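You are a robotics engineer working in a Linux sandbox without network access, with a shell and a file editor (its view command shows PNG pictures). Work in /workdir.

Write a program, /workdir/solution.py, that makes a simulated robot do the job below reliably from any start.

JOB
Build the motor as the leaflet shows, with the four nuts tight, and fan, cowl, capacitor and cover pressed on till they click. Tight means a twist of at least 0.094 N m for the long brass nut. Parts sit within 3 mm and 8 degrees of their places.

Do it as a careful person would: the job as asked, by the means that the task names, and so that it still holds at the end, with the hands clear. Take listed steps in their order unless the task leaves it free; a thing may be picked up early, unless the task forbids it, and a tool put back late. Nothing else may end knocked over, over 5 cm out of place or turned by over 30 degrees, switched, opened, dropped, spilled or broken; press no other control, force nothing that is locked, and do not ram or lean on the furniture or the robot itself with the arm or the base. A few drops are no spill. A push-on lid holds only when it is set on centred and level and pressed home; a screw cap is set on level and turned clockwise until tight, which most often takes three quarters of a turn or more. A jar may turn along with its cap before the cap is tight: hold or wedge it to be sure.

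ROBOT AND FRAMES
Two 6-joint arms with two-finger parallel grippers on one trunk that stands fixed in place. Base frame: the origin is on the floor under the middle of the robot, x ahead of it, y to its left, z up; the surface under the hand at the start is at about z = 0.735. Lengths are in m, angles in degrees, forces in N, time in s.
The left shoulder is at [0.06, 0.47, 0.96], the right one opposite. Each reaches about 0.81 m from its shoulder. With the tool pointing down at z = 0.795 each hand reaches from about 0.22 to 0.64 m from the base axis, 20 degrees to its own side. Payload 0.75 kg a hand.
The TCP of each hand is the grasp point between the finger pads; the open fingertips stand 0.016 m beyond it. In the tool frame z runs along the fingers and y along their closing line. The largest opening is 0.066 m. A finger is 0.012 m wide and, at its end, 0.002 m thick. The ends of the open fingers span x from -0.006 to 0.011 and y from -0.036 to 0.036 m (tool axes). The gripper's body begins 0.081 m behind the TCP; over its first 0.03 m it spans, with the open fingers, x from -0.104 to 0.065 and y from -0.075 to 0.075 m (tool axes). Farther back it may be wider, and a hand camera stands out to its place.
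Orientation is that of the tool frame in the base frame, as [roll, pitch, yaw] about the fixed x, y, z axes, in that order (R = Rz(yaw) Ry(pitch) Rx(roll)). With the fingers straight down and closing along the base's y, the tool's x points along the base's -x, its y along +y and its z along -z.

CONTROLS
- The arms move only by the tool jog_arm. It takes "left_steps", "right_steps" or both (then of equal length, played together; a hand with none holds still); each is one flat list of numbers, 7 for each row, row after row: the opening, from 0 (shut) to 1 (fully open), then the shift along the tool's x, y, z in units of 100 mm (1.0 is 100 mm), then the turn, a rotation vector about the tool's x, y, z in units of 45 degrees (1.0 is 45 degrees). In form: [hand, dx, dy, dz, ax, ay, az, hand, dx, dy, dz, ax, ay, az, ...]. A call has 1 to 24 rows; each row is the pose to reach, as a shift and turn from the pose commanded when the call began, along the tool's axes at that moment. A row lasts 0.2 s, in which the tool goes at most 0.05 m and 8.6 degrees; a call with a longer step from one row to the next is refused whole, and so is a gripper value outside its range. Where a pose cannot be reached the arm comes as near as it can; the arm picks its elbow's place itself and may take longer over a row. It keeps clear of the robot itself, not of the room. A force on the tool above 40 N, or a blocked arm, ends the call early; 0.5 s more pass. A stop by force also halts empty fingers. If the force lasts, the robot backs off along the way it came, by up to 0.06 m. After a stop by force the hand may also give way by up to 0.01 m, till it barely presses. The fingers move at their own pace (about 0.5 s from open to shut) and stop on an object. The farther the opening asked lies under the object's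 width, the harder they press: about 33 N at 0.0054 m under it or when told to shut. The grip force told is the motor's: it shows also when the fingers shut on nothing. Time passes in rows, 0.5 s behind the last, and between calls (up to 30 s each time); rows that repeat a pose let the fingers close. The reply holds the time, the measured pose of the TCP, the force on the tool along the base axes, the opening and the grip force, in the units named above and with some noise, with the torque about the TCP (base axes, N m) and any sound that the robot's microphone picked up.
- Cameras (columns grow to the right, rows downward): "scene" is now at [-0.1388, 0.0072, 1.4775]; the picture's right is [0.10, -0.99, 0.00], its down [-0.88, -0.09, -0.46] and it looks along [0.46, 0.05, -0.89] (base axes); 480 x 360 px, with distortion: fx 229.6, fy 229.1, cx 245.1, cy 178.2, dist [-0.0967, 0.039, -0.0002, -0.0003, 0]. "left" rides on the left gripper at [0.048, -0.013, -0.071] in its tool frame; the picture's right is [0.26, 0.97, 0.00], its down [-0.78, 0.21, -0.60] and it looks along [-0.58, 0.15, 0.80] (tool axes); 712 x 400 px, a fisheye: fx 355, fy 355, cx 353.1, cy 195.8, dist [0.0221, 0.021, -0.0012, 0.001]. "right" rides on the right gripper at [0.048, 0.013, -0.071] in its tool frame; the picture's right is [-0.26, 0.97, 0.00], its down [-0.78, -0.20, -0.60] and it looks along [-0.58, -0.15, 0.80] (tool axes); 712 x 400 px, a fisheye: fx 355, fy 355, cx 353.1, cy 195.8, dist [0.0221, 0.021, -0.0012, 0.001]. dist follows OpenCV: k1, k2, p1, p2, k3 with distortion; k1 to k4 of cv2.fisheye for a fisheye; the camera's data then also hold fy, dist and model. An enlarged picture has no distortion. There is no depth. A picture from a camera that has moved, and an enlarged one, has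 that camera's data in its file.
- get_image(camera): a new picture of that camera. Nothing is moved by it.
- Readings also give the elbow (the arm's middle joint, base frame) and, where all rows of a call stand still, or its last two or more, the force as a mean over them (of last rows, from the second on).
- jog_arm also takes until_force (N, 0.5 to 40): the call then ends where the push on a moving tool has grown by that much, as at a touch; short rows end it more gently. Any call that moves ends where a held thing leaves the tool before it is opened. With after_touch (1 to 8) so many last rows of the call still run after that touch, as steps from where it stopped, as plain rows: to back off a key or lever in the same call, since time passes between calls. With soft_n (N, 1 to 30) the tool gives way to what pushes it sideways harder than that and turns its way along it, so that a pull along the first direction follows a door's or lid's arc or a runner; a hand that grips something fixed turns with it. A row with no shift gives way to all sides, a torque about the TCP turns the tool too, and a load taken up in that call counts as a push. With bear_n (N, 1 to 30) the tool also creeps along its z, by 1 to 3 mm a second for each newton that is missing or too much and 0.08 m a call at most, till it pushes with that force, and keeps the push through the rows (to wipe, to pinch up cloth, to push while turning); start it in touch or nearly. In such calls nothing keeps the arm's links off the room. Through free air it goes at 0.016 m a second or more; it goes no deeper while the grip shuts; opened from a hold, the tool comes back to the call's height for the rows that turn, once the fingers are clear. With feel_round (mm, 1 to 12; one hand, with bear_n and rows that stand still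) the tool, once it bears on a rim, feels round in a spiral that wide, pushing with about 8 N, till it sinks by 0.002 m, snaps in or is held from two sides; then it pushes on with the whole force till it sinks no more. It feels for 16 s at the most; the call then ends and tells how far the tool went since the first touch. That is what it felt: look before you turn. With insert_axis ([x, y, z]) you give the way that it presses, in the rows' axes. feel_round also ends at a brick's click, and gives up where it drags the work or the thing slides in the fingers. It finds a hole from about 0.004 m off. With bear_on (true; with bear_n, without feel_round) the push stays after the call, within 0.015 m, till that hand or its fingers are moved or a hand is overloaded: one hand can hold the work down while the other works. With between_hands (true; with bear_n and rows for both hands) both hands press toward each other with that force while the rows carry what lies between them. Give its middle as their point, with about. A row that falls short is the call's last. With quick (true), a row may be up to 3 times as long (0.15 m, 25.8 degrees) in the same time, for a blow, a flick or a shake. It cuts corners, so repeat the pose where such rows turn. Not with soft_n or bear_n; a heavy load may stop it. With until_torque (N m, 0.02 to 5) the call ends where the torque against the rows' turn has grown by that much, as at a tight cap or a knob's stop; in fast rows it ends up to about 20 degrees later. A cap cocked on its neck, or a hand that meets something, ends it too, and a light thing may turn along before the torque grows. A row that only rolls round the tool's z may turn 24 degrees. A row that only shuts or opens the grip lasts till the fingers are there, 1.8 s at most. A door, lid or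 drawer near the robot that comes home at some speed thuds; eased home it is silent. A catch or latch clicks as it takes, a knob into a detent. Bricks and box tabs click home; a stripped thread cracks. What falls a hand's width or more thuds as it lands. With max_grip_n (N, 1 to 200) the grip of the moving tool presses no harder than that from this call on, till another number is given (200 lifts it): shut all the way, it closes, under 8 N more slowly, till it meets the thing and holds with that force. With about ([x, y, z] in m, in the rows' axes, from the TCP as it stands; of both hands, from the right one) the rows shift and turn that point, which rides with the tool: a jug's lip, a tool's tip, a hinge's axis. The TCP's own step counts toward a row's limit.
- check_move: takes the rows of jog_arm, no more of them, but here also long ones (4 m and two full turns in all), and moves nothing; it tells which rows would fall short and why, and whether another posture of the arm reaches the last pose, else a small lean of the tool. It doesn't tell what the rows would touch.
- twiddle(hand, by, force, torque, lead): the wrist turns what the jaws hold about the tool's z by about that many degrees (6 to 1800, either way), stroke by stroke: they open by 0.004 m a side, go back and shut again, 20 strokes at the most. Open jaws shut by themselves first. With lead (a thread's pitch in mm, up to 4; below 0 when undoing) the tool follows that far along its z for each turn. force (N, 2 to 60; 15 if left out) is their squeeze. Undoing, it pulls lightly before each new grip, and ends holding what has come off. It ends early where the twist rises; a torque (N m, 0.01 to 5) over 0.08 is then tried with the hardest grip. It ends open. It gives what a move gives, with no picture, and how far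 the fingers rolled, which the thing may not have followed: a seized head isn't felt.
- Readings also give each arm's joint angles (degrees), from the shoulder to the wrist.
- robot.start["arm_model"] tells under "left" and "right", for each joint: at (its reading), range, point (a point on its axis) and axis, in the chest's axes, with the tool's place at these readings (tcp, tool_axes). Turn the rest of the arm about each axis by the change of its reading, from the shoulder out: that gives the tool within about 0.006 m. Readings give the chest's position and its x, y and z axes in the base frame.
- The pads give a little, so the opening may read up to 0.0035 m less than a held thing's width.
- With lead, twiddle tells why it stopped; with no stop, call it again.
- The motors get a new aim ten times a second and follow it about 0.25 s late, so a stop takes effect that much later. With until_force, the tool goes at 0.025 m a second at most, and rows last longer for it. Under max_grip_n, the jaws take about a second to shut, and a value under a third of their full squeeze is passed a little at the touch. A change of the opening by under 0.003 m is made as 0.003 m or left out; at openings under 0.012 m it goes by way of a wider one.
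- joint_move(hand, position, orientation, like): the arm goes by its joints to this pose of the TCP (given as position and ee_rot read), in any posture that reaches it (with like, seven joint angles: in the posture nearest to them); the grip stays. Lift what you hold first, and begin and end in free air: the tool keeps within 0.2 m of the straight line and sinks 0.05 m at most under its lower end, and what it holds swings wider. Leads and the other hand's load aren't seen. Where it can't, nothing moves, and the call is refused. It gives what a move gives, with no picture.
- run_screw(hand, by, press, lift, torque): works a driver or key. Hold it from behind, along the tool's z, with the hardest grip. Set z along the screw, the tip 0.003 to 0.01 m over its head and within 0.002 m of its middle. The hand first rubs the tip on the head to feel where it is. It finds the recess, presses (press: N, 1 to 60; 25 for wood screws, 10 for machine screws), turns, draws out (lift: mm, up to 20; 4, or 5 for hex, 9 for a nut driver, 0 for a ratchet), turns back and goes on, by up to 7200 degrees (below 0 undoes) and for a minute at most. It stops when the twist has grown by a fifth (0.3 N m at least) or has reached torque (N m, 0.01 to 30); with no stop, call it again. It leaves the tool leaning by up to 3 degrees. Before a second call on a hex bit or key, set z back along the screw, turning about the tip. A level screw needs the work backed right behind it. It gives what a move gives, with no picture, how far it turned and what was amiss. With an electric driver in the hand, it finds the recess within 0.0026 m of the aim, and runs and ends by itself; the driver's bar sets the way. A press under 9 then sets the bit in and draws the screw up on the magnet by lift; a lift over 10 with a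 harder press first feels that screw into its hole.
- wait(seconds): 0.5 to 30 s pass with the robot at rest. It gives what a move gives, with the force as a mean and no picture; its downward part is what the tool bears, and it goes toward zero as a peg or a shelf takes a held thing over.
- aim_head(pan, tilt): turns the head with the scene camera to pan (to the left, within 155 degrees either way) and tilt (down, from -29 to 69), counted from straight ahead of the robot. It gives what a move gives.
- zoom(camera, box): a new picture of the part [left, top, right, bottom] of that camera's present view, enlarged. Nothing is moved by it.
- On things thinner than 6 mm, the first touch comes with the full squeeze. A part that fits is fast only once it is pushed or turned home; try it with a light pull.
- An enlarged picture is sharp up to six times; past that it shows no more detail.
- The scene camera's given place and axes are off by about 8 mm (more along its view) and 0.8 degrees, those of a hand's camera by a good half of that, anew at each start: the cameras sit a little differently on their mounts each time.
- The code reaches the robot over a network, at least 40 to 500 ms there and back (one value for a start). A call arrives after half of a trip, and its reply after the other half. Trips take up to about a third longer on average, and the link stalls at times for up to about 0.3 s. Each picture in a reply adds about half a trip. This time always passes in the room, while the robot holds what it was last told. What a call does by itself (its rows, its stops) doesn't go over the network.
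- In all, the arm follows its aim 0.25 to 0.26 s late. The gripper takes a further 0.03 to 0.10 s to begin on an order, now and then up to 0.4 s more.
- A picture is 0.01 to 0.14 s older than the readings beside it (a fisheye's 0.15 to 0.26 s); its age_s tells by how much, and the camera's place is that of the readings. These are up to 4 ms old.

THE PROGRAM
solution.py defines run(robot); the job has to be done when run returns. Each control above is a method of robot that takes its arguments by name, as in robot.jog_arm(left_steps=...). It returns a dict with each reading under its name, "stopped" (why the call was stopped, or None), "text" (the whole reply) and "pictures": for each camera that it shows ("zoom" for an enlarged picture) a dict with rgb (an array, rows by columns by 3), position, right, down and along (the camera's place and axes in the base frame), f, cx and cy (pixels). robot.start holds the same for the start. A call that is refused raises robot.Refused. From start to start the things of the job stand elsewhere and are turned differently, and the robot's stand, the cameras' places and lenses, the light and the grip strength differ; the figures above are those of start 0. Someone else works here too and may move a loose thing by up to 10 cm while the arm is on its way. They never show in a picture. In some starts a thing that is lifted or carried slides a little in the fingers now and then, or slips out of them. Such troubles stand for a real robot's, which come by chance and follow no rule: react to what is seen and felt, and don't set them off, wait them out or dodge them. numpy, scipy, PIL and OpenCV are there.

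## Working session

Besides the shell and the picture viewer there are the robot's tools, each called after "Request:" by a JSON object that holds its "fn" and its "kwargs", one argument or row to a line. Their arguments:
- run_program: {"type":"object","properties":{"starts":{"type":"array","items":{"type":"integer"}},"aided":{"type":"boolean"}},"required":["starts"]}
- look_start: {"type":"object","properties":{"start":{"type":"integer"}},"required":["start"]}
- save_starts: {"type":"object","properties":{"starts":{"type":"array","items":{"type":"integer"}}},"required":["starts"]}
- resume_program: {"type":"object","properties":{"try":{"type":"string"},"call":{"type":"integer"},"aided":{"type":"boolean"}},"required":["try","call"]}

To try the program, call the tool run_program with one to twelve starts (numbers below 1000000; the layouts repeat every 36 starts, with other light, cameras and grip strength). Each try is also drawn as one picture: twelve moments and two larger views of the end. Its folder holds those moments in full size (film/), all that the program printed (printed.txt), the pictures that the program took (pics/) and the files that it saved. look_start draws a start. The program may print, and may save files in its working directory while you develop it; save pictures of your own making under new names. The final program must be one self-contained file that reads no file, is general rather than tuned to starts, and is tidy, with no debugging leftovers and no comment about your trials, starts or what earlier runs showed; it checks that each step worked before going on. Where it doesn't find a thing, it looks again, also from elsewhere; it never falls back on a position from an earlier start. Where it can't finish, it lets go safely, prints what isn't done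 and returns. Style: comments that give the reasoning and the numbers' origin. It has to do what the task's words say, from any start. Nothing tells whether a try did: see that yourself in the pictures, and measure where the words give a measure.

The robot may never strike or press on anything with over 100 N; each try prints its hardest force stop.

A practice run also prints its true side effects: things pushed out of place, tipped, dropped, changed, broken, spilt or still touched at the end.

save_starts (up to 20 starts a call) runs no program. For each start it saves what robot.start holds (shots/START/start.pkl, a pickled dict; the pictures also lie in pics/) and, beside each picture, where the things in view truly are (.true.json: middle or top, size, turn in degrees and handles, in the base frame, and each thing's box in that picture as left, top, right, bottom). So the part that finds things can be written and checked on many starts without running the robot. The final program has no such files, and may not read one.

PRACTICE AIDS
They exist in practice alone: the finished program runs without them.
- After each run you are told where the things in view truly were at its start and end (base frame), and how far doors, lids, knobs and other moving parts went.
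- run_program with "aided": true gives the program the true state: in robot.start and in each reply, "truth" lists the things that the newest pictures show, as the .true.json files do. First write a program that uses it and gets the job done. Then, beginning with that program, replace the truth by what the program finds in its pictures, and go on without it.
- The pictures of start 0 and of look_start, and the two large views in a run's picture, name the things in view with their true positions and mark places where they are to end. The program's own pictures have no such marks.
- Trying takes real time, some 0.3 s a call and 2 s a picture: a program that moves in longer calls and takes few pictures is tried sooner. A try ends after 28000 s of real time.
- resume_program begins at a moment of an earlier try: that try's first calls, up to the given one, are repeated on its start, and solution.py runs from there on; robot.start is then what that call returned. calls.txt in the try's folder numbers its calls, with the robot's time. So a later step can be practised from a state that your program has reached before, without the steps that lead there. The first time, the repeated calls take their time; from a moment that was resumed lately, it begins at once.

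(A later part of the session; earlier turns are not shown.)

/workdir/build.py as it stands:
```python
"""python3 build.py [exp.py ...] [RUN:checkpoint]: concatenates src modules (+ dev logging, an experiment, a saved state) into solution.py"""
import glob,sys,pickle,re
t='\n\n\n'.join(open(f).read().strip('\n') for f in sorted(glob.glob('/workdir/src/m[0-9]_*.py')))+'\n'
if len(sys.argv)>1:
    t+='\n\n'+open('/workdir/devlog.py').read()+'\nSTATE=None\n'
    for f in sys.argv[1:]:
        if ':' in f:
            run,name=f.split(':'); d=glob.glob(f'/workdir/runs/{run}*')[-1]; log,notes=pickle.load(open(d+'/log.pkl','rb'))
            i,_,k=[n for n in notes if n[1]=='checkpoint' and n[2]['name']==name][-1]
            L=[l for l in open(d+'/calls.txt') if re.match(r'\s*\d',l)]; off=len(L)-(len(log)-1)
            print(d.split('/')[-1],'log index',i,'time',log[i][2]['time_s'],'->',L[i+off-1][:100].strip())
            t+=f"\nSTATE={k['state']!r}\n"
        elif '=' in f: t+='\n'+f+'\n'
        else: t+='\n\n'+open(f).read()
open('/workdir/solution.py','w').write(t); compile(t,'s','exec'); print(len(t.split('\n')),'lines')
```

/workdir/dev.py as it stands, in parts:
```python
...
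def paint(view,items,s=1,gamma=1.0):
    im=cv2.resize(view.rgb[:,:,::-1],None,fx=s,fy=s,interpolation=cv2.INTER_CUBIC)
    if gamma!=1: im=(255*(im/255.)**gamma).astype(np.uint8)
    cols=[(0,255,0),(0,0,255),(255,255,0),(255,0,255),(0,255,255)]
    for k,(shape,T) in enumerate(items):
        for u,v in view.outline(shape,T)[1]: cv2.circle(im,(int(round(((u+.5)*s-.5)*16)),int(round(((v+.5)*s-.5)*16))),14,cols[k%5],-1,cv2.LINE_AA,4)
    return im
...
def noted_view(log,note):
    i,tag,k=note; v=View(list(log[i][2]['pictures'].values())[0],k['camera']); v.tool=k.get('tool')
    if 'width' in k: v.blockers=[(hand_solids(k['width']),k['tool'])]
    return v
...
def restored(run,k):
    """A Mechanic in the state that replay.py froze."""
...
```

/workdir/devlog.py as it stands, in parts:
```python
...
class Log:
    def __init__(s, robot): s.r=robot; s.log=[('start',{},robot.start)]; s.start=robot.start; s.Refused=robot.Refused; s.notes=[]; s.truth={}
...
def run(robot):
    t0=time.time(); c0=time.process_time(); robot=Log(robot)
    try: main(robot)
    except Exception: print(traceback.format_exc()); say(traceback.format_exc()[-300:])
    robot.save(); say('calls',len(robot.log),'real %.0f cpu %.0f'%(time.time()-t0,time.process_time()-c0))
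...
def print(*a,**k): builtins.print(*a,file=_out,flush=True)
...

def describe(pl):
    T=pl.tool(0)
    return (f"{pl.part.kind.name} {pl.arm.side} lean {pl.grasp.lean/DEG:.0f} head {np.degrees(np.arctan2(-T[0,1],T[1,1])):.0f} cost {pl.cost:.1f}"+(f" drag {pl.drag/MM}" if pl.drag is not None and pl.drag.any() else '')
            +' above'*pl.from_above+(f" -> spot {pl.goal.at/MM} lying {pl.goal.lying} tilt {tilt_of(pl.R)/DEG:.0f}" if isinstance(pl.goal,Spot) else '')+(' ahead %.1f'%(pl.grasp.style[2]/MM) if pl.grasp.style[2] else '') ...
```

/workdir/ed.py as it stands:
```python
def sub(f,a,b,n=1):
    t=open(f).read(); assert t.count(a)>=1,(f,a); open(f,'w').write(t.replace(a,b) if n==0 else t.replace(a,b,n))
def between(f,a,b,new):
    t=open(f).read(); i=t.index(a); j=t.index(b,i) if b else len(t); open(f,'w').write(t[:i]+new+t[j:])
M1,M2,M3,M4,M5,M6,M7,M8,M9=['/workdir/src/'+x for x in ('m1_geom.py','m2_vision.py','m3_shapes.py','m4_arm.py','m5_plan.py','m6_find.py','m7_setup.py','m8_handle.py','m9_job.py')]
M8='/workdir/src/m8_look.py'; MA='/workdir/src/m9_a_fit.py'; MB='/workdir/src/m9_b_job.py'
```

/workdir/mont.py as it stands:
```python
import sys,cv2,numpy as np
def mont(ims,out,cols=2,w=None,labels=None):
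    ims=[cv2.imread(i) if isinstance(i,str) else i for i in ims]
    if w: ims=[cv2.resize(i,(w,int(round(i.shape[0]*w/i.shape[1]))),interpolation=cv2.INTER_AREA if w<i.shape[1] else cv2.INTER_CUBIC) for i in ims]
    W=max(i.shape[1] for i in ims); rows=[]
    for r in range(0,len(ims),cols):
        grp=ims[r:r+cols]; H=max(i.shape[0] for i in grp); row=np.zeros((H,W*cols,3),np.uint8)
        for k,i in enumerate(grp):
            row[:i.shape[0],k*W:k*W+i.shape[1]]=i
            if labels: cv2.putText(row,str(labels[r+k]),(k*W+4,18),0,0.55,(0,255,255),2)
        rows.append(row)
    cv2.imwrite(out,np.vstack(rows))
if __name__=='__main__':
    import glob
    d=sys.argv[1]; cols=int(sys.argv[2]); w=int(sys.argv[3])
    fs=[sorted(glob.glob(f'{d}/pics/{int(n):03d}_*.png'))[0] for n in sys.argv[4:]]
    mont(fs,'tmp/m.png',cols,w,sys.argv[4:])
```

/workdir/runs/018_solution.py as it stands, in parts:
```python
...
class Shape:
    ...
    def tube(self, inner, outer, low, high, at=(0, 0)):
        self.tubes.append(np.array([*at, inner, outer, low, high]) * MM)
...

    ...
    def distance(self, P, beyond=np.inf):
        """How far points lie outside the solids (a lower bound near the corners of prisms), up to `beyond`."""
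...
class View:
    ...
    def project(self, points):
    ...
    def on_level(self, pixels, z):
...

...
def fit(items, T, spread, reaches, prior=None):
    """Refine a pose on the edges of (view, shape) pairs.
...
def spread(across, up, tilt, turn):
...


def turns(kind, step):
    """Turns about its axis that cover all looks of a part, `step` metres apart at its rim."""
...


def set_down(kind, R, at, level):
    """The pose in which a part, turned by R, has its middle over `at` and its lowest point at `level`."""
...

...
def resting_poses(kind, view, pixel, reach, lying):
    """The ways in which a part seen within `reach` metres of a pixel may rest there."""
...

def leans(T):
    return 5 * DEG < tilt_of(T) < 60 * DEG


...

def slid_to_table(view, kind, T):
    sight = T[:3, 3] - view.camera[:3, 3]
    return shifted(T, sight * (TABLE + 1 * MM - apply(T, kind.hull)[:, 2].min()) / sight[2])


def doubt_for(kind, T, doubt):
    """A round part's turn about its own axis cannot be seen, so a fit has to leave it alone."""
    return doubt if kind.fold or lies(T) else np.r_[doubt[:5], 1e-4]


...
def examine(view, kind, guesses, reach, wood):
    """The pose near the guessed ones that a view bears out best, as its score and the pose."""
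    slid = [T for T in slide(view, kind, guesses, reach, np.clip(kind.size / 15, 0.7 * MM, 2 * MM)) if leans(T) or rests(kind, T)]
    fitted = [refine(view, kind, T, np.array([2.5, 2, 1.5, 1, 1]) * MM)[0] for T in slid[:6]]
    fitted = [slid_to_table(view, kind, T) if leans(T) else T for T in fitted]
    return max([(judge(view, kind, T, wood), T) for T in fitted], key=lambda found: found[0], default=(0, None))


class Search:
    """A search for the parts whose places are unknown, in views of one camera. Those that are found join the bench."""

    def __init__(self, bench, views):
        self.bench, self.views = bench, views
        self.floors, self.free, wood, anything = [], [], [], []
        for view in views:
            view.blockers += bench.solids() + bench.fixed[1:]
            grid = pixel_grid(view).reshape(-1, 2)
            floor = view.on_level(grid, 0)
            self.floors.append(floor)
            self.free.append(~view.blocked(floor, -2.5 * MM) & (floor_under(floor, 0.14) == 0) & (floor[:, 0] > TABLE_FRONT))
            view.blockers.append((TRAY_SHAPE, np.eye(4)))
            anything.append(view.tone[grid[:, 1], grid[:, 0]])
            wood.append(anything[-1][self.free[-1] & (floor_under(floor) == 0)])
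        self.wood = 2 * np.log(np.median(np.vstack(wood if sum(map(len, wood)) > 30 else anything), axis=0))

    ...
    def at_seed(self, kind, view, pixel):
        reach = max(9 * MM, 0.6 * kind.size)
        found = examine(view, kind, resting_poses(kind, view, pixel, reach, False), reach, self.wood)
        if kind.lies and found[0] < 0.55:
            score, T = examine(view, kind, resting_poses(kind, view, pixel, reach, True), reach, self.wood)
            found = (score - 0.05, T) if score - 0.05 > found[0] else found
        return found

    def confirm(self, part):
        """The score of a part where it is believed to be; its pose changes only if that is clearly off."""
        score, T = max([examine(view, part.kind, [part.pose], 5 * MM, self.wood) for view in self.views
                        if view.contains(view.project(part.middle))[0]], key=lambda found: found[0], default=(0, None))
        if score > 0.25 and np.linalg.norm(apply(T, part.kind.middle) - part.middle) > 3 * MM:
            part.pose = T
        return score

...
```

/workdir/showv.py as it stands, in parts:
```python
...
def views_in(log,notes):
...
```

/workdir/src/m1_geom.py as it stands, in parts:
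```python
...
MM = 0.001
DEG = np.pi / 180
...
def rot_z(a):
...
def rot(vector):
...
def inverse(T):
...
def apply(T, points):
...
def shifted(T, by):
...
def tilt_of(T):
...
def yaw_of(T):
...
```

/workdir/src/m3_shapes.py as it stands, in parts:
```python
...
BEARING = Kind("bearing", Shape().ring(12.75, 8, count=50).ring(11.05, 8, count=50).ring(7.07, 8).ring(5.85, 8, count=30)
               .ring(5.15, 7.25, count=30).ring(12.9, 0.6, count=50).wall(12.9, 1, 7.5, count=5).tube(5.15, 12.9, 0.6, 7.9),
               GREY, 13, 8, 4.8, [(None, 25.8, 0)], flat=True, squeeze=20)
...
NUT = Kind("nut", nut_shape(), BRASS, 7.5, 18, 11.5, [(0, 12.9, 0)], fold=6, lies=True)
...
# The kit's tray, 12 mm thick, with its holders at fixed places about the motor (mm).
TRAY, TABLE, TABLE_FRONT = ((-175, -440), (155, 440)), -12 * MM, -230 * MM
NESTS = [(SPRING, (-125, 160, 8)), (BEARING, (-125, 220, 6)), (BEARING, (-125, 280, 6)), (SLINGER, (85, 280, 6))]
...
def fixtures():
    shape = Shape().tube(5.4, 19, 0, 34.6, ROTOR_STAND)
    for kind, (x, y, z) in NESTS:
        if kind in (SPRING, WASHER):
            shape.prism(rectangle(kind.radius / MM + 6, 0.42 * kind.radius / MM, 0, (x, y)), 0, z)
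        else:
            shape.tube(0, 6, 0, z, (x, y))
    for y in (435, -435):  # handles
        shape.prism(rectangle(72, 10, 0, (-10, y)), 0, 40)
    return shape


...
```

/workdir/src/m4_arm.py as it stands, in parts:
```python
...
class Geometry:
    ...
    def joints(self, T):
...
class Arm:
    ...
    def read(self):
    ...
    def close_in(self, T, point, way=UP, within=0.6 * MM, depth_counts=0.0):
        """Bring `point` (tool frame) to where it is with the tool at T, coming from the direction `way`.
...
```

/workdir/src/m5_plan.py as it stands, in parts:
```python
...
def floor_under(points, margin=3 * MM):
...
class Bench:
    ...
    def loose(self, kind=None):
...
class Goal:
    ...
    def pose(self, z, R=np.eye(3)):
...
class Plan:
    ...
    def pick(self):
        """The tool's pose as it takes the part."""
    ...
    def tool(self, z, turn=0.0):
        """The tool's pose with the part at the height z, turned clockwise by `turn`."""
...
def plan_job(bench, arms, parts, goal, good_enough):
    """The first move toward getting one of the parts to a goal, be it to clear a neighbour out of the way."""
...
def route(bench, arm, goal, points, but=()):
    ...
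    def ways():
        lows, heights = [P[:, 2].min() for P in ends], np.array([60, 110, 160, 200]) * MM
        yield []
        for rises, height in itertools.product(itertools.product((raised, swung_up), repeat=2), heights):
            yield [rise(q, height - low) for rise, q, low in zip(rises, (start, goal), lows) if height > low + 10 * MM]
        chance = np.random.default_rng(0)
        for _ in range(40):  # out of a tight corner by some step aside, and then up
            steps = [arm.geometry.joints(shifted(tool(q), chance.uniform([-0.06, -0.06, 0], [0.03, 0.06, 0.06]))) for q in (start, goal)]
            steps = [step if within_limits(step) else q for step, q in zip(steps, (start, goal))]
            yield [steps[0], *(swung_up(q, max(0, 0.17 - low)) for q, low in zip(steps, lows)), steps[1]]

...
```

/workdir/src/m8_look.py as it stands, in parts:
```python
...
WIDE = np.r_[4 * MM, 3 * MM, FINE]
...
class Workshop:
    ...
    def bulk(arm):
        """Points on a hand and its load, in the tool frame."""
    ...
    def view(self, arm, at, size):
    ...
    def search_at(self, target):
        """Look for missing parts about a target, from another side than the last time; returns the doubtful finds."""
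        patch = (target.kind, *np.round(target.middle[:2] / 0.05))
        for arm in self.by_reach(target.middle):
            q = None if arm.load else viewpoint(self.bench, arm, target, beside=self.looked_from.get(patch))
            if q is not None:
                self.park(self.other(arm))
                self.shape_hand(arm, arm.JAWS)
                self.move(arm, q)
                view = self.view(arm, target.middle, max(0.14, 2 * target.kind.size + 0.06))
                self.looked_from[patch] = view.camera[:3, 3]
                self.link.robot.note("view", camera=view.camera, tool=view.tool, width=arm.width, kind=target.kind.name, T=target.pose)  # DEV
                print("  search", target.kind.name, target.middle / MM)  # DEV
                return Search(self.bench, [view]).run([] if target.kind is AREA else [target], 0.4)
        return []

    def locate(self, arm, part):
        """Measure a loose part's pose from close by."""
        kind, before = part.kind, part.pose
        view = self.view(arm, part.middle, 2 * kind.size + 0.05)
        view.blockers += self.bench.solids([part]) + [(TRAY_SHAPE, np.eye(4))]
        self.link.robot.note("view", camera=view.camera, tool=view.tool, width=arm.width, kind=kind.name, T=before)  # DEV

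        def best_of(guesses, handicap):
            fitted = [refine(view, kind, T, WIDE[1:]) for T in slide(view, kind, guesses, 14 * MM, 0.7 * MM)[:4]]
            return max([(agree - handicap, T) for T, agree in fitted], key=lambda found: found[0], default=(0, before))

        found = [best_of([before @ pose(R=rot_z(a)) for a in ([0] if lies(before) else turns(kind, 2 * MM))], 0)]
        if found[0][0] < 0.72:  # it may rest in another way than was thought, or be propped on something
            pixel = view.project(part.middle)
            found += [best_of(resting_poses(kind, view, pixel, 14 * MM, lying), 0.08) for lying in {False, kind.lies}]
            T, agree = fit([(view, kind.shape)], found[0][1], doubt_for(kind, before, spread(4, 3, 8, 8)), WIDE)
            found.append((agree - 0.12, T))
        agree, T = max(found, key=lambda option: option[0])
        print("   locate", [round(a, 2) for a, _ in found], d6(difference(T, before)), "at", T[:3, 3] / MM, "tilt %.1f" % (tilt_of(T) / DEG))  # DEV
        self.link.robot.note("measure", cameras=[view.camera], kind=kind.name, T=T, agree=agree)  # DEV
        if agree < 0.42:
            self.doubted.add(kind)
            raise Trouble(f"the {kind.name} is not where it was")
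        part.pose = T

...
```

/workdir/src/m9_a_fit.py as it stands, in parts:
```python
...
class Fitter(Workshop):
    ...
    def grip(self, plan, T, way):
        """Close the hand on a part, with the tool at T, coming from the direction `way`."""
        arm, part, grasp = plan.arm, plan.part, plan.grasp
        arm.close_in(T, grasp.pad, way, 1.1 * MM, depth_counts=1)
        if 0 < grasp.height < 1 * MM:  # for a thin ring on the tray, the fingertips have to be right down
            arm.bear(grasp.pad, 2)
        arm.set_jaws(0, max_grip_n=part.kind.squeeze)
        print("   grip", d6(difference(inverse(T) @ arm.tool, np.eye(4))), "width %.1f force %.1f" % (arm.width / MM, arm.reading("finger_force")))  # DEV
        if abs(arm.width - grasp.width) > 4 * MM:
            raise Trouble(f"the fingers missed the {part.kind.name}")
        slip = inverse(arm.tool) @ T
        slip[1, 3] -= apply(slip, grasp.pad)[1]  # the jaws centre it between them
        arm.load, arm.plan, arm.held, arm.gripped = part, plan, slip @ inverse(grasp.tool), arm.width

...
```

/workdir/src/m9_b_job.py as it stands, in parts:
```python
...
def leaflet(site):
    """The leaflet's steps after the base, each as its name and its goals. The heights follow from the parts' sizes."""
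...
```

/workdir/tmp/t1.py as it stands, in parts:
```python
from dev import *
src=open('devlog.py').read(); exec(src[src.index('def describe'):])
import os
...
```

View /workdir/tmp/m.png

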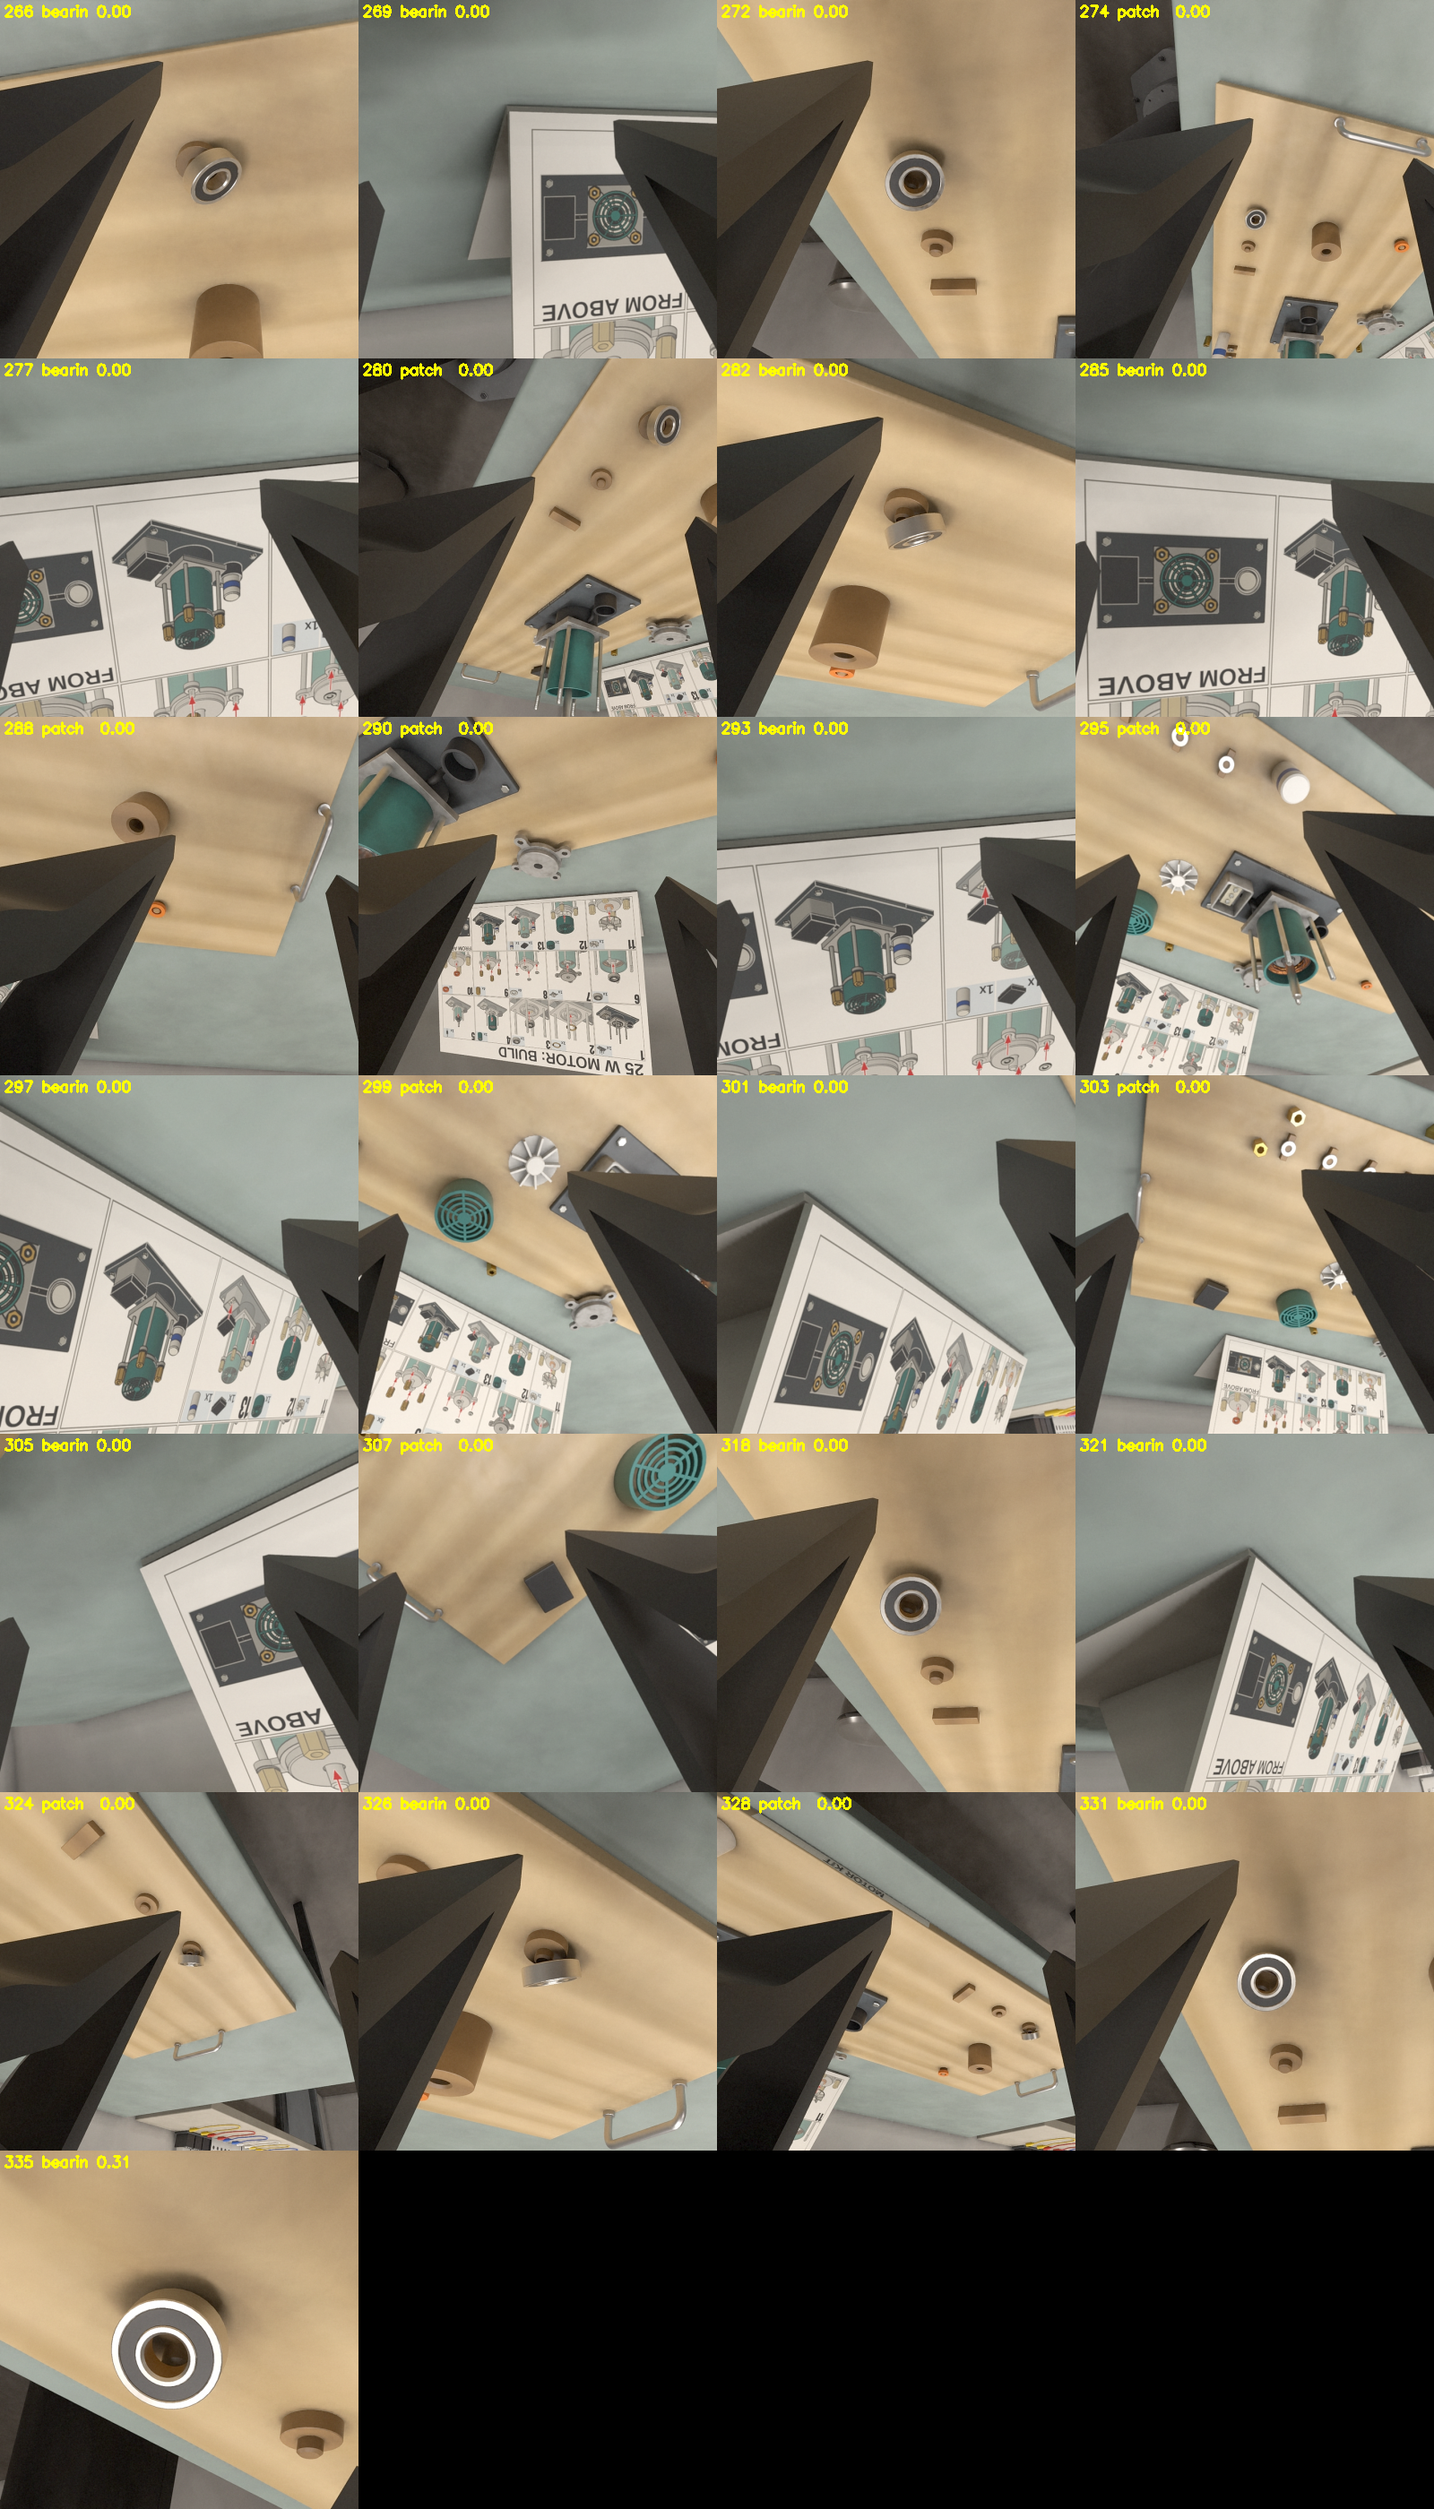

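```bash
cd /workdir; cat > tmp/e4.py <<'E'
from ed import *
sub(M6,'''def leans(T):''','''def propped_poses(kind, view, pixel):
    """The ways in which a fallen part at a pixel may be propped up on a holder or on another part."""
    poses = []
    for tilt, toward, spin in itertools.product((15, 30, 45), range(0, 360, 30), turns(kind, 12 * MM)):
        R = rot(rot_z(toward * DEG) @ [0, tilt * DEG, 0]) @ rot_z(spin)
        middle = apply(set_down(kind, R, (0, 0), 0), kind.middle)
        poses.append(set_down(kind, R, view.on_level(pixel, middle[2])[0], 0))
    return poses


def leans(T):''')
between(M6,"def slid_to_table","def doubt_for",'''def slid_to_floor(view, kind, T):
    """A leaning part, moved along the line of sight till its lowest point is on the table or the tray."""
    hull, sight = apply(T, kind.hull), T[:3, 3] - view.camera[:3, 3]
    lowest = hull[hull[:, 2].argmin()]
    return shifted(T, sight * (floor_under(lowest, -8 * MM) + 1 * MM - lowest[2]) / sight[2])


''')
sub(M6,"slid_to_table(view, kind, T) if leans(T)","slid_to_floor(view, kind, T) if leans(T)")
sub(M6,"& (floor[:, 0] > TABLE_FRONT))","\n                             & (floor[:, 0] > TABLE_FRONT) & (floor[:, 0] < LEAFLET))")
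sub(M6,"== 0) \n","== 0)\n")
sub(M3,"TRAY, TABLE, TABLE_FRONT = ((-175, -440), (155, 440)), -12 * MM, -230 * MM","TRAY, TABLE, TABLE_FRONT, LEAFLET = ((-175, -440), (155, 440)), -12 * MM, -230 * MM, 218 * MM")
between(M6,"        found = examine(view, kind, resting_poses(kind, view, pixel, reach, False), reach, self.wood)","    def confirm",'''        found = (0, None)
        # The rarer a way of resting, the better it has to fit.
        for likely, handicap, poses in ((True, 0, lambda: resting_poses(kind, view, pixel, reach, False)),
                                        (kind.lies, 0.05, lambda: resting_poses(kind, view, pixel, reach, True)),
                                        (self.close and not kind.lies, 0.08, lambda: propped_poses(kind, view, pixel))):
            if likely and found[0] < 0.55:
                score, T = examine(view, kind, poses(), reach, self.wood)
                found = (score - handicap, T) if score - handicap > found[0] else found
        return found

''')
sub(M6,'''    def __init__(self, bench, views):
        self.bench, self.views = bench, views
''','''    def __init__(self, bench, views, close=False):
        self.bench, self.views, self.close = bench, views, close
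''')
sub(M8,"Search(self.bench, [view]).run(","Search(self.bench, [view], close=True).run(")
sub(M8,'''            T, agree = fit([(view, kind.shape)], found[0][1], doubt_for(kind, before, spread(4, 3, 8, 8)), WIDE)
            found.append((agree - 0.12, T))
''','''            T, agree = fit([(view, kind.shape)], found[0][1], doubt_for(kind, before, spread(4, 3, 8, 8)), WIDE)
            found.append((agree - 0.12, T))
        if max(agree for agree, _ in found) < 0.55 and not kind.lies:
            found.append(best_of(propped_poses(kind, view, view.project(part.middle)), 0.12))
''')
sub(M3,"            shape.tube(0, 6, 0, z, (x, y))","            shape.tube(0, 0.7 * kind.radius / MM, 0, z, (x, y)).tube(0, 4, 0, z + 4, (x, y))")
E
python3 - < tmp/e4.py; cat > tmp/t2.py <<'E'
from showv import *
src=open('devlog.py').read(); exec(src[src.index('def describe'):])
m,S,log,notes=restored('018_start13',1); out=views_in(log,notes); parts=list(m.bench.parts); ims=[]; lab=[]
print([(p.kind.name,p.fitted) for p in parts if p.kind is BEARING])
for i in (266,269,272,274,280,282,288,290,295,303,318,324,326,328,331,335):
    n,c,T,ag=out[i]; v=noted_view(log,n); m.bench.parts=list(parts); t=time.time()
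    h=Search(m.bench,[v],True).run([],.4); new=m.bench.parts[len(parts):]
    print(i,'%.1fs'%(time.time()-t),[(round(p.score,2),(p.middle/MM).round(1).tolist(),round(tilt_of(p.pose)/DEG)) for p in new],'hints',[(round(p.score,2),(p.middle/MM).round().tolist(),round(tilt_of(p.pose)/DEG)) for p in h])
    if new: last=new[0]; ims.append(paint(v,[(BEARING.shape,last.pose)])); lab.append(str(i))
mont(ims,'tmp/m.png',4,400,lab)
m.bench.parts=parts+[last]; goal=leaflet(m.bench.base)[4][1][0]; t=time.time(); p=plan_job(m.bench,m.arms,[last],goal,8); print(p and describe(p),time.time()-t, p.pick[:3,:3])
E
python3 - < tmp/t2.py; grep -v "^ *$" tmp/rpA.txt tmp/rpB.txt | grep 018_start | cut -c1-150 | grep -v "start4\|start13\|start10"
```

```text
[('bearing', True)]
266 2.6s [(np.float64(0.69), [-120.8, 286.6, 11.4], 36)] hints []
269 0.5s [] hints []
272 3.7s [(np.float64(0.76), [-119.7, 287.6, 11.6], 38)] hints []
274 5.1s [] hints []
280 4.7s [(np.float64(0.71), [-120.5, 286.7, 11.2], 35)] hints []
282 2.3s [(np.float64(0.54), [-121.1, 286.4, 11.4], 36)] hints []
288 4.7s [] hints []
290 1.8s [] hints []
295 5.3s [] hints []
303 5.7s [] hints []
318 3.4s [(np.float64(0.75), [-119.4, 288.0, 11.9], 40)] hints []
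324 6.3s [(np.float64(0.41), [-120.0, 286.9, 12.3], 43)] hints []
326 2.6s [(np.float64(0.42), [-121.0, 286.0, 11.2], 35)] hints []
328 6.7s [(np.float64(0.45), [-120.9, 285.0, 11.5], 37)] hints []
331 2.8s [(np.float64(0.88), [-119.6, 287.3, 11.4], 36)] hints []
335 3.5s [] hints [(np.float64(0.31), [-198.0, 186.0, -2.0], 27), (np.float64(0.23), [-139.0, 271.0, 4.0], 0)]
bearing left lean 40 head -52 cost 2.2 0.29689693450927734 [[-0.53 -0.83  0.16]
 [-0.84  0.54 -0.01]
 [-0.08 -0.14 -0.99]]
tmp/rpA.txt:018_start1 0 255 the bearing has slipped out of the fingers
tmp/rpA.txt:018_start1 1 715 no clear way for the left hand
tmp/rpA.txt:018_start1 2 716 no clear way for the left hand
tmp/rpA.txt:018_start1 3 833 the fan has slipped out of the fingers
tmp/rpA.txt:018_start1 4 863 the fan has slipped out of the fingers
tmp/rpA.txt:018_start1 5 893 the fan has slipped out of the fingers
tmp/rpA.txt:018_start1 6 923 the fan has slipped out of the fingers
tmp/rpB.txt:018_start12 0 612 the fan has slipped out of the fingers
tmp/rpB.txt:018_start12 1 643 the fan has slipped out of the fingers
tmp/rpB.txt:018_start12 2 667 the fan has slipped out of the fingers
tmp/rpB.txt:018_start12 3 681 no fan is to be had
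tmp/rpB.txt:018_start12 4 772 no clear way for the right hand
tmp/rpB.txt:018_start12 5 773 no clear way for the right hand
```

```bash
cd /workdir; python3 - < tmp/t1.py 2>&1 | cut -c1-260 | grep -v start10; python3 - <<'E'
import glob,re,collections,numpy as np
np.set_printoptions(precision=1,suppress=True,linewidth=200)
S=collections.defaultdict(list)
for f in sorted(glob.glob('runs/018_start*/out.txt')):
    step=''
    for l in open(f):
        if l.startswith('====='): step=l[6:].split(' t=')[0]
        m=re.match(r'\s+plan .* lean (\S+)',l)
        if m: lean=np.radians(float(m[1]))
        m=re.match(r'\s+grip \[([^\]]*)\]',l)
        if m:
            x,y,z=[float(x) for x in m[1].split()]; S[step].append((-x*np.cos(lean)+z*np.sin(lean),y,-x*np.sin(lean)-z*np.cos(lean)))
for k,v in S.items():
    v=np.array(v); print(k,len(v),'mean',v.mean(0),'sd',v.std(0),'min',v.min(0),'max',v.max(0))
E
```

```text
018_start1 1 no clear way for the left hand [-27.54  55.37  59.13 -63.77  43.84  90.72] [-59.    47.58  59.07  63.17  62.54 -93.68] 3.5325188636779785
018_start1 2 no clear way for the left hand [-27.54  55.37  59.13 -63.77  43.84  90.72] [-59.14  47.82  58.88  63.58  62.99 -94.34] 4.073277473449707
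018_start12 4 ok [ 28.72  56.99  47.93  50.19  42.05 -67.1 ] [array([ 34.,  59.,  38.,  42.,  43., -54.]), array([ 34.,  54.,  38.,  42.,  43., -54.]), array([ 75.,  26.,  79., -50.,  81., 128.]), array([ 75.,  43.,  79., -50.,  81., 128.]), array([ 72.,  49.,
018_start12 5 ok [ 28.72  56.99  47.93  50.19  42.05 -67.1 ] [array([ 34.,  59.,  38.,  42.,  43., -54.]), array([ 34.,  54.,  38.,  42.,  43., -54.]), array([ 75.,  26.,  79., -50.,  81., 128.]), array([ 75.,  43.,  79., -50.,  81., 128.]), array([ 72.,  49.,
[0.07 0.1  0.02]
False [array([-0.12,  0.02]), array([-0.08,  0.36]), array([ 0.02, -0.32])]
stator left lean 50 head -45 cost 13.5 -> spot [-120.   20.] lying False tilt 12
stator left lean 50 head -51 cost 0.0 -> spot [100. 100.] lying False tilt 9
wave spring 12 mean [ 1.2 -0.8 -0.9] sd [0.9 1.1 0.9] min [ 0.  -3.4 -2.8] max [3.1 1.2 0.6]
lower bearing 12 mean [ 1.1 -0.1 -0.7] sd [0.5 0.6 0.8] min [ 0.3 -0.9 -1.9] max [1.9 1.3 1.2]
stator 12 mean [0.5 0.2 0.1] sd [0.6 0.2 0.5] min [-0.5 -0.3 -0.7] max [1.6 0.4 1.3]
rotor 12 mean [ 0.7 -0.2 -0.1] sd [0.7 0.5 0.5] min [-0.2 -1.4 -1.3] max [2.1 0.5 0.6]
upper bearing 12 mean [ 0.8 -0.3 -0.9] sd [1.  0.8 0.7] min [-0.7 -1.3 -2.1] max [2.8 1.1 0.2]
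top end shield 12 mean [0.7 0.1 0.3] sd [0.6 0.7 0.5] min [-0.5 -0.7 -0.8] max [1.5 1.8 1.1]
washers 45 mean [ 1.5  0.3 -0.9] sd [0.8 0.8 0.9] min [-0.7 -1.5 -2.6] max [3.9 2.  2.2]
nuts 46 mean [ 0.7  0.  -0.1] sd [0.8 0.8 0.7] min [-1.1 -2.  -1.7] max [3.2 1.9 2.1]
slinger ring 11 mean [ 1.2 -0.2 -0.5] sd [1.6 0.7 1.2] min [-1.7 -1.2 -2.7] max [3.4 0.9 1.3]
fan 40 mean [-0.  -0.4 -0.6] sd [1.3 1.  1.6] min [-2.6 -2.5 -3.6] max [2.7 1.8 2.9]
cowl 11 mean [0.8 0.  0.1] sd [0.5 0.5 0.7] min [ 0.  -1.  -1.3] max [2.1 0.6 1.4]
cover 22 mean [ 0.7 -0.  -0.2] sd [1.  0.6 0.8] min [-1.  -1.2 -1.6] max [2.8 1.4 1. ]
capacitor 5 mean [1.2 0.  0.3] sd [1.1 0.5 0.6] min [-0.3 -0.6 -0.5] max [2.5 0.7 1.3]
```

```bash
cd /workdir; grep -B12 -A6 "no clear way" runs/018_start1/out.txt | cut -c1-200 | head -40; python3 - <<'E'
from dev import *
m,S,log,notes=restored('018_start1',1); arm=m.arms[0]; pts=m.bulk(arm); b=m.bench
def who(q):
    P=apply(arm.geometry.tool(q),pts); r=[(s.distance(apply(inverse(T),P)).min()/MM,n) for n,(s,T) in zip(['base','fix','plat','leaf']+[p.kind.name for p in b.parts],b.fixed+[(p.kind.shape,p.pose) for p in b.parts])]
    return [(round(a,1),n) for a,n in sorted(r)[:2]], P[:,2].min()/MM, arm.geometry.tool(q)[:3,3]/MM
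for q in (arm.q,S['goal']):
    for up in (0,1,2,4,8,12,16): print(up,who(q-[0,up*DEG,0,0,0,0]))
E
```

```text
   measure 0.94 [ 1.03 -1.43  0.42] [-0.33 -0.28  0.  ] at [120.58  54.83  30.24] tilt 0.7
  carry cowl left lean 25 head -45 cost 3.1 -> spot [-130.  -60.] lying False tilt 0
   measure 0.95 [-0.6   0.32 -0.69] [ 0.01  0.12 -0.  ] at [-128.54  -59.48   24.77] tilt 0.2
    sink [-130.05  -59.66   -0.8 ] short 1.0 [0.4, 0.7, 2.7]
    sink [-129.91  -59.72   -0.8 ] short 2.0 [-3.1, 5.1, 6.3]
    sink [-129.87  -59.88   -0.89] short 3.9 [-2.5, 5.3, 7.2]
  plan t=1138 nut left lean 52 head 7 cost 9.0
   locate [np.float64(0.89)] [-1.13  0.27 -0.13] [-0.68 -0.28 52.38] at [97.78 -4.65 -0.25] tilt 0.8
  plan t=1148 nut left lean 55 head 7 cost 9.7
   grip [0.38 0.7  0.55] [ 0.02 -0.27  0.11] width 12.2 force 32.9
   measure 0.84 [ 1.24 -1.49 -0.58] [ 4.59 -0.73 -0.79] at [97.89 -6.72 25.99] tilt 5.2
  carry nut left lean 55 head 8 cost 2.5
  t=1167 no clear way for the left hand
   measure 0.87 [-0.13 -0.21  0.1 ] [ 0.4  -0.02 -0.47] at [96.01 -5.63 69.36] tilt 5.9
  carry nut left lean 55 head 9 cost 2.5
  t=1167 no clear way for the left hand
survey: missing [] [('nut', [-164, 422, 291], 59), ('cowl', [-130, -60, 0], 0), ('cover', [-180, -202, 0], 30), ('fan', [-13, -217, 0], 0), ('capac', [124, -111, 0], 1), ('sling', [85, 280, 6], 0)]
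   measure 0.79 [-0.92 -0.22 -1.3 ] [ 0.44 -2.11  1.93] at [-164.54  421.8   290.17] tilt 56.9
  carry nut left lean 55 head 60 cost 7.3 -> spot [-30. 180.] lying False tilt 0
   measure 0.84 [1.04 0.93 0.19] [-2.78 -0.73  2.07] at [-30.96 179.24  25.83] tilt 3.2
    sink [-28.98 179.81  -0.85] short 1.6 [-2.7, 2.7, 1.3]
    sink [-28.63 179.82  -0.83] short 2.0 [-3.4, 2.8, 4.7]
0 ([(np.float64(10.4), 'nut'), (np.float64(12.7), 'top end shield')], np.float64(68.60343221387846), array([92.74,  5.12, 92.24]))
1 ([(np.float64(13.3), 'nut'), (np.float64(15.9), 'top end shield')], np.float64(80.38083301740002), array([ 94.49,   4.19, 103.81]))
2 ([(np.float64(14.3), 'nut'), (np.float64(19.2), 'top end shield')], np.float64(92.11954504292189), array([ 96.06,   3.36, 115.41]))
4 ([(np.float64(16.3), 'nut'), (np.float64(28.2), 'base')], np.float64(115.6706490162435), array([ 98.65,   1.98, 138.69]))
8 ([(np.float64(34.4), 'nut'), (np.float64(49.2), 'nut')], np.float64(161.52503649797222), array([101.67,   0.37, 185.51]))
12 ([(np.float64(57.9), 'nut'), (np.float64(80.0), 'nut')], np.float64(203.21905833446684), array([101.8 ,   0.27, 232.44]))
16 ([(np.float64(99.7), 'nut'), (np.float64(99.9), 'nut')], np.float64(244.9521035675603), array([ 99.03,   1.7 , 279.28]))
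0 ([(np.float64(26.9), 'nut'), (np.float64(29.1), 'base')], np.float64(159.62097199205778), array([ 15.07, -30.04, 181.89]))
1 ([(np.float64(33.9), 'nut'), (np.float64(39.0), 'nut')], np.float64(169.4444610592028), array([ 15.23, -30.45, 192.68]))
2 ([(np.float64(37.5), 'nut'), (np.float64(39.5), 'nut')], np.float64(179.28085100410496), array([ 15.3 , -30.7 , 203.48]))
4 ([(np.float64(54.0), 'nut'), (np.float64(57.8), 'nut')], np.float64(198.98034547148131), array([ 15.14, -30.72, 225.09]))
8 ([(np.float64(93.3), 'nut'), (np.float64(93.4), 'nut')], np.float64(238.40215855003197), array([ 13.67, -28.8 , 268.23]))
12 ([(np.float64(132.4), 'nut'), (np.float64(132.6), 'nut')], np.float64(277.69435211705786), array([ 10.66, -24.3 , 311.1 ]))
16 ([(np.float64(171.4), 'nut'), (np.float64(171.6), 'nut')], np.float64(316.66549855513824), array([  6.13, -17.25, 353.48]))
```

```bash
cd /workdir; cat > tmp/e5.py <<'E'
from ed import *
sub(M5,"np.array([60, 110, 160, 200]) * MM","np.array([60, 110, 160, 200, 260, 320]) * MM")
sub(M5,"for rises, height in itertools.product(itertools.product((raised, swung_up), repeat=2), heights):","for height, rises in itertools.product(heights, itertools.product((raised, swung_up), repeat=2)):")
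sub(M5,"        for _ in range(40):  # out","        for height in np.tile(heights[3:], 14):  # out")
sub(M5,"max(0, 0.17 - low)","max(0, height - low)")
sub(MA,'''        arm.close_in(T, grasp.pad, way, 1.1 * MM, depth_counts=1)
''','''        # While the jaws shut, the hand creeps on by about a millimetre.
        arm.close_in(shifted(T, 0.9 * MM * way), grasp.pad, way, 1.1 * MM, depth_counts=1)
''')
E
python3 - < tmp/e5.py; python3 - < tmp/t1.py 2>&1 | cut -c1-400; grep -v "^ *$" tmp/rpA.txt tmp/rpB.txt | grep 018_start | cut -c1-150 | grep -v "start4\|start13\|start10\|start12\|start1 "
```

```text
018_start10 1 ok [-35.83  24.6   58.49  -8.76  86.75  39.43] [array([-39.,  29.,  51.,  -8.,  89.,  36.]), array([-39.,  29.,  51.,  -8.,  89.,  36.]), array([ -27.,   10.,  109., -102.,   18.,  119.]), array([ -27.,   27.,  109., -102.,   18.,  119.]), array([-28.,  44.,  89., -95.,  17., 111.])] 1.5509672164916992
018_start10 2 ok [-27.18  51.9   57.26 -16.05  54.53  45.95] [array([-25.,  45.,  64., -17.,  55.,  48.]), array([-25.,  25.,  64., -17.,  55.,  48.]), array([-22.,  24.,  88., -89.,  21., 109.]), array([-22.,  45.,  88., -89.,  21., 109.]), array([-28.,  44.,  89., -95.,  17., 111.])] 2.436108112335205
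018_start10 3 ok [-57.41  25.21 108.73  38.43  34.86 -81.37] [array([-60.,  28., 103.,  36.,  38., -80.]), array([-60.,  11., 103.,  36.,  38., -80.]), array([ -27.,   10.,  109., -102.,   18.,  119.]), array([ -27.,   27.,  109., -102.,   18.,  119.]), array([-28.,  44.,  89., -95.,  17., 111.])] 2.8642022609710693
018_start1 1 ok [-27.54  55.37  59.13 -63.77  43.84  90.72] [array([-22.,  51.,  64., -64.,  48.,  95.]), array([-22.,  29.,  64., -64.,  48.,  95.]), array([-60.,  30.,  54.,  60.,  68., -86.]), array([-60.,  44.,  54.,  60.,  68., -86.]), array([-59.,  48.,  59.,  63.,  63., -94.])] 1.9375908374786377
018_start1 2 ok [-27.54  55.37  59.13 -63.77  43.84  90.72] [array([-22.,  51.,  64., -64.,  48.,  95.]), array([-22.,  29.,  64., -64.,  48.,  95.]), array([-60.,  30.,  54.,  60.,  68., -87.]), array([-60.,  45.,  54.,  60.,  68., -87.]), array([-59.,  48.,  59.,  64.,  63., -94.])] 1.847999095916748
018_start12 4 ok [ 28.72  56.99  47.93  50.19  42.05 -67.1 ] [array([ 29.,  50.,  31.,  37.,  60., -46.]), array([ 72.,  29.,  69., -51.,  95., 107.]), array([ 72.,  49.,  81., -53.,  74., 132.])] 0.8454222679138184
018_start12 5 ok [ 28.72  56.99  47.93  50.19  42.05 -67.1 ] [array([ 29.,  50.,  31.,  37.,  59., -46.]), array([ 72.,  29.,  69., -51.,  95., 107.]), array([ 72.,  49.,  82., -53.,  74., 132.])] 0.7565789222717285
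[0.07 0.1  0.02]
False [array([-0.12,  0.02]), array([-0.08,  0.36]), array([ 0.02, -0.32])]
stator left lean 50 head -45 cost 13.5 -> spot [-120.   20.] lying False tilt 12
stator left lean 50 head -51 cost 0.0 -> spot [100. 100.] lying False tilt 9
tmp/rpB.txt:018_start3 0 167 the left arm was stopped: stopped in row 6 (left hand): the arm was blocked; the commanded pose is now the measured one
```

```bash
cd /workdir; sleep 240; grep -v "^ *$" tmp/rpA.txt tmp/rpB.txt | grep 018_start | cut -c1-150 | grep -v "start4\|start13\|start10\|start12\|start1 "; grep -B3 -A3 "no nut is" runs/018_start7/out.txt | cut -c1-300 | head -20
```

```text
tmp/rpA.txt:018_start7 0 647 no nut is to be had
tmp/rpA.txt:018_start7 1 660 no nut is to be had
tmp/rpA.txt:018_start7 2 673 no nut is to be had
tmp/rpA.txt:018_start7 3 688 no nut is to be had
tmp/rpA.txt:018_start7 4 744 the fan has slipped out of the fingers
tmp/rpA.txt:018_start7 5 776 the fan has slipped out of the fingers
tmp/rpA.txt:018_start7 6 794 no fan is to be had
tmp/rpA.txt:018_start7 7 807 no fan is to be had
tmp/rpB.txt:018_start3 0 167 the left arm was stopped: stopped in row 6 (left hand): the arm was blocked; the commanded pose is now the measured one
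tmp/rpB.txt:018_start3 1 300 end
tmp/rpB.txt:018_start6 0 156 the stator has shifted in the fingers
tmp/rpB.txt:018_start6 1 287 the top end shield is not where it was
tmp/rpB.txt:018_start6 2 400 end
   measure 0.92 [ 0.09 -0.31  0.12] [ 0.32 -0.01 72.92] at [-27.9   27.69 127.16] tilt 0.3
  plan t=1251 nut right lean 42 head 52 cost 7.2
   locate [np.float64(0.93)] [-0.14 -0.54 -0.07] [-0.13  0.01 45.61] at [ 83.5  -29.13  -0.07] tilt 0.1
  t=1265 no nut is to be had
  search nut [ 83.51 -29.15   8.93]
survey: missing [] [('cowl', [79, -259, 0], 0), ('cover', [-185, -343, 0], 29), ('fan', [128, -131, 0], 0), ('capac', [-62, -315, 0], 1), ('sling', [85, 280, 6], 0), ('nut', [83, -29, 0], 0)]
   locate [np.float64(0.92)] [ 0.16  0.19 -0.04] [-0.01  0.01 60.04] at [ 83.66 -28.95  -0.11] tilt 0.1
  t=1318 no nut is to be had
  search nut [ 83.68 -28.94   8.89]
survey: missing [] [('cowl', [79, -259, 0], 0), ('cover', [-183, -343, -2], 25), ('fan', [128, -131, 0], 0), ('capac', [-62, -315, 0], 1), ('sling', [85, 280, 6], 0), ('nut', [84, -29, 0], 0)]
   locate [np.float64(0.92)] [-0.05 -0.36 -0.09] [-0.16  0.05  0.62] at [ 83.61 -29.31  -0.21] tilt 0.3
  t=1370 no nut is to be had
  search nut [ 83.64 -29.28   8.79]
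survey: missing [] [('cowl', [79, -259, 0], 0), ('cover', [-185, -343, 0], 28), ('fan', [128, -131, 0], 0), ('capac', [-62, -315, 0], 1), ('sling', [85, 280, 6], 0), ('nut', [84, -29, 0], 0)]
   locate [np.float64(0.91)] [0.16 0.35 0.02] [-0.05  0.07 -0.36] at [ 83.77 -28.96  -0.19] tilt 0.4
  t=1428 no nut is to be had
FAILED nuts Trouble('no nut is to be had')
Traceback (most recent call last):
  File "solution.py", line 2564, in main
    for goal in goals: m.persist(lambda attempt: m.put_in(goal,attempt))
```

```bash
cd /workdir; cat > tmp/t3.py <<'E'
from dev import *
src=open('devlog.py').read(); exec(src[src.index('def describe'):])
m,S,log,notes=restored('018_start7',0); goal=leaflet(m.bench.base)[7][1][3]; nut=m.bench.loose(NUT)[0]
for yaw in range(0,60,10):
    nut.pose=pose(nut.pose[:3,3],rot_z(yaw*DEG)); t=time.time(); p=plan_job(m.bench,m.arms,[nut],goal,8); print(yaw,p and describe(p),p and (round(yaw_of(p.grasp.twist)/DEG),np.degrees(p.arm.geometry.joints(p.pick))),'%.1f'%(time.time()-t))
E
python3 - < tmp/t3.py; for l in 4 6; do python3 -u mock.py $l > tmp/mock$l.txt 2>&1 & done; wait; cat tmp/mock4.txt tmp/mock6.txt | cut -c1-200
```

```text
0 nut right lean 42 head 52 cost 5.9 (10, array([ 26.84,  66.38,  44.17,  39.51,  44.86, -71.49])) 2.0
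10 nut right lean 40 head 37 cost 4.6 (0, array([ 27.33,  67.47,  40.71,  34.72,  47.49, -66.73])) 0.1
20 nut right lean 42 head 52 cost 5.9 (-10, array([ 26.84,  66.38,  44.17,  39.51,  44.86, -71.49])) 1.9
30 nut right lean 42 head 52 cost 6.4 (-20, array([ 26.84,  66.38,  44.17,  39.51,  44.86, -71.49])) 1.8
40 nut right lean 42 head 52 cost 7.0 (30, array([ 26.84,  66.38,  44.17,  39.51,  44.86, -71.49])) 1.9
50 nut right lean 42 head 52 cost 6.4 (20, array([ 26.84,  66.38,  44.17,  39.51,  44.86, -71.49])) 1.8
== 0 4 [0.54 0.  ] sim 2449 s, calls 967, pics 250, cpu 171, arms apart 50 at 2318
  plan t=168 stator left lean 55 head -0 cost 11.3 drag [-48.17  63.87   0.  ]
  plan t=2317 capacitor right lean 15 head 45 cost 3.9 -> spot [-120.    0.] lying False tilt 0
  carry capacitor right lean 15 head 45 cost 3.5 -> spot [-120.    0.] lying False tilt 0
== 0 6 [0.49 0.  ] sim 2469 s, calls 970, pics 250, cpu 185, arms apart 40 at 2311
  plan t=175 stator left lean 72 head 0 cost 18.5 drag [-77.08 116.87   0.  ] ahead -2.6
  plan t=2331 capacitor right lean 35 head 75 cost 6.5 -> spot [-120.    0.] lying False tilt 8
  carry capacitor right lean 35 head 75 cost 4.3 -> spot [-120.    0.] lying False tilt 8
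```

```bash
cd /workdir; python3 build.py exp11.py CAP=3700 "NUTS='full'"
```

```text
2630 lines
```

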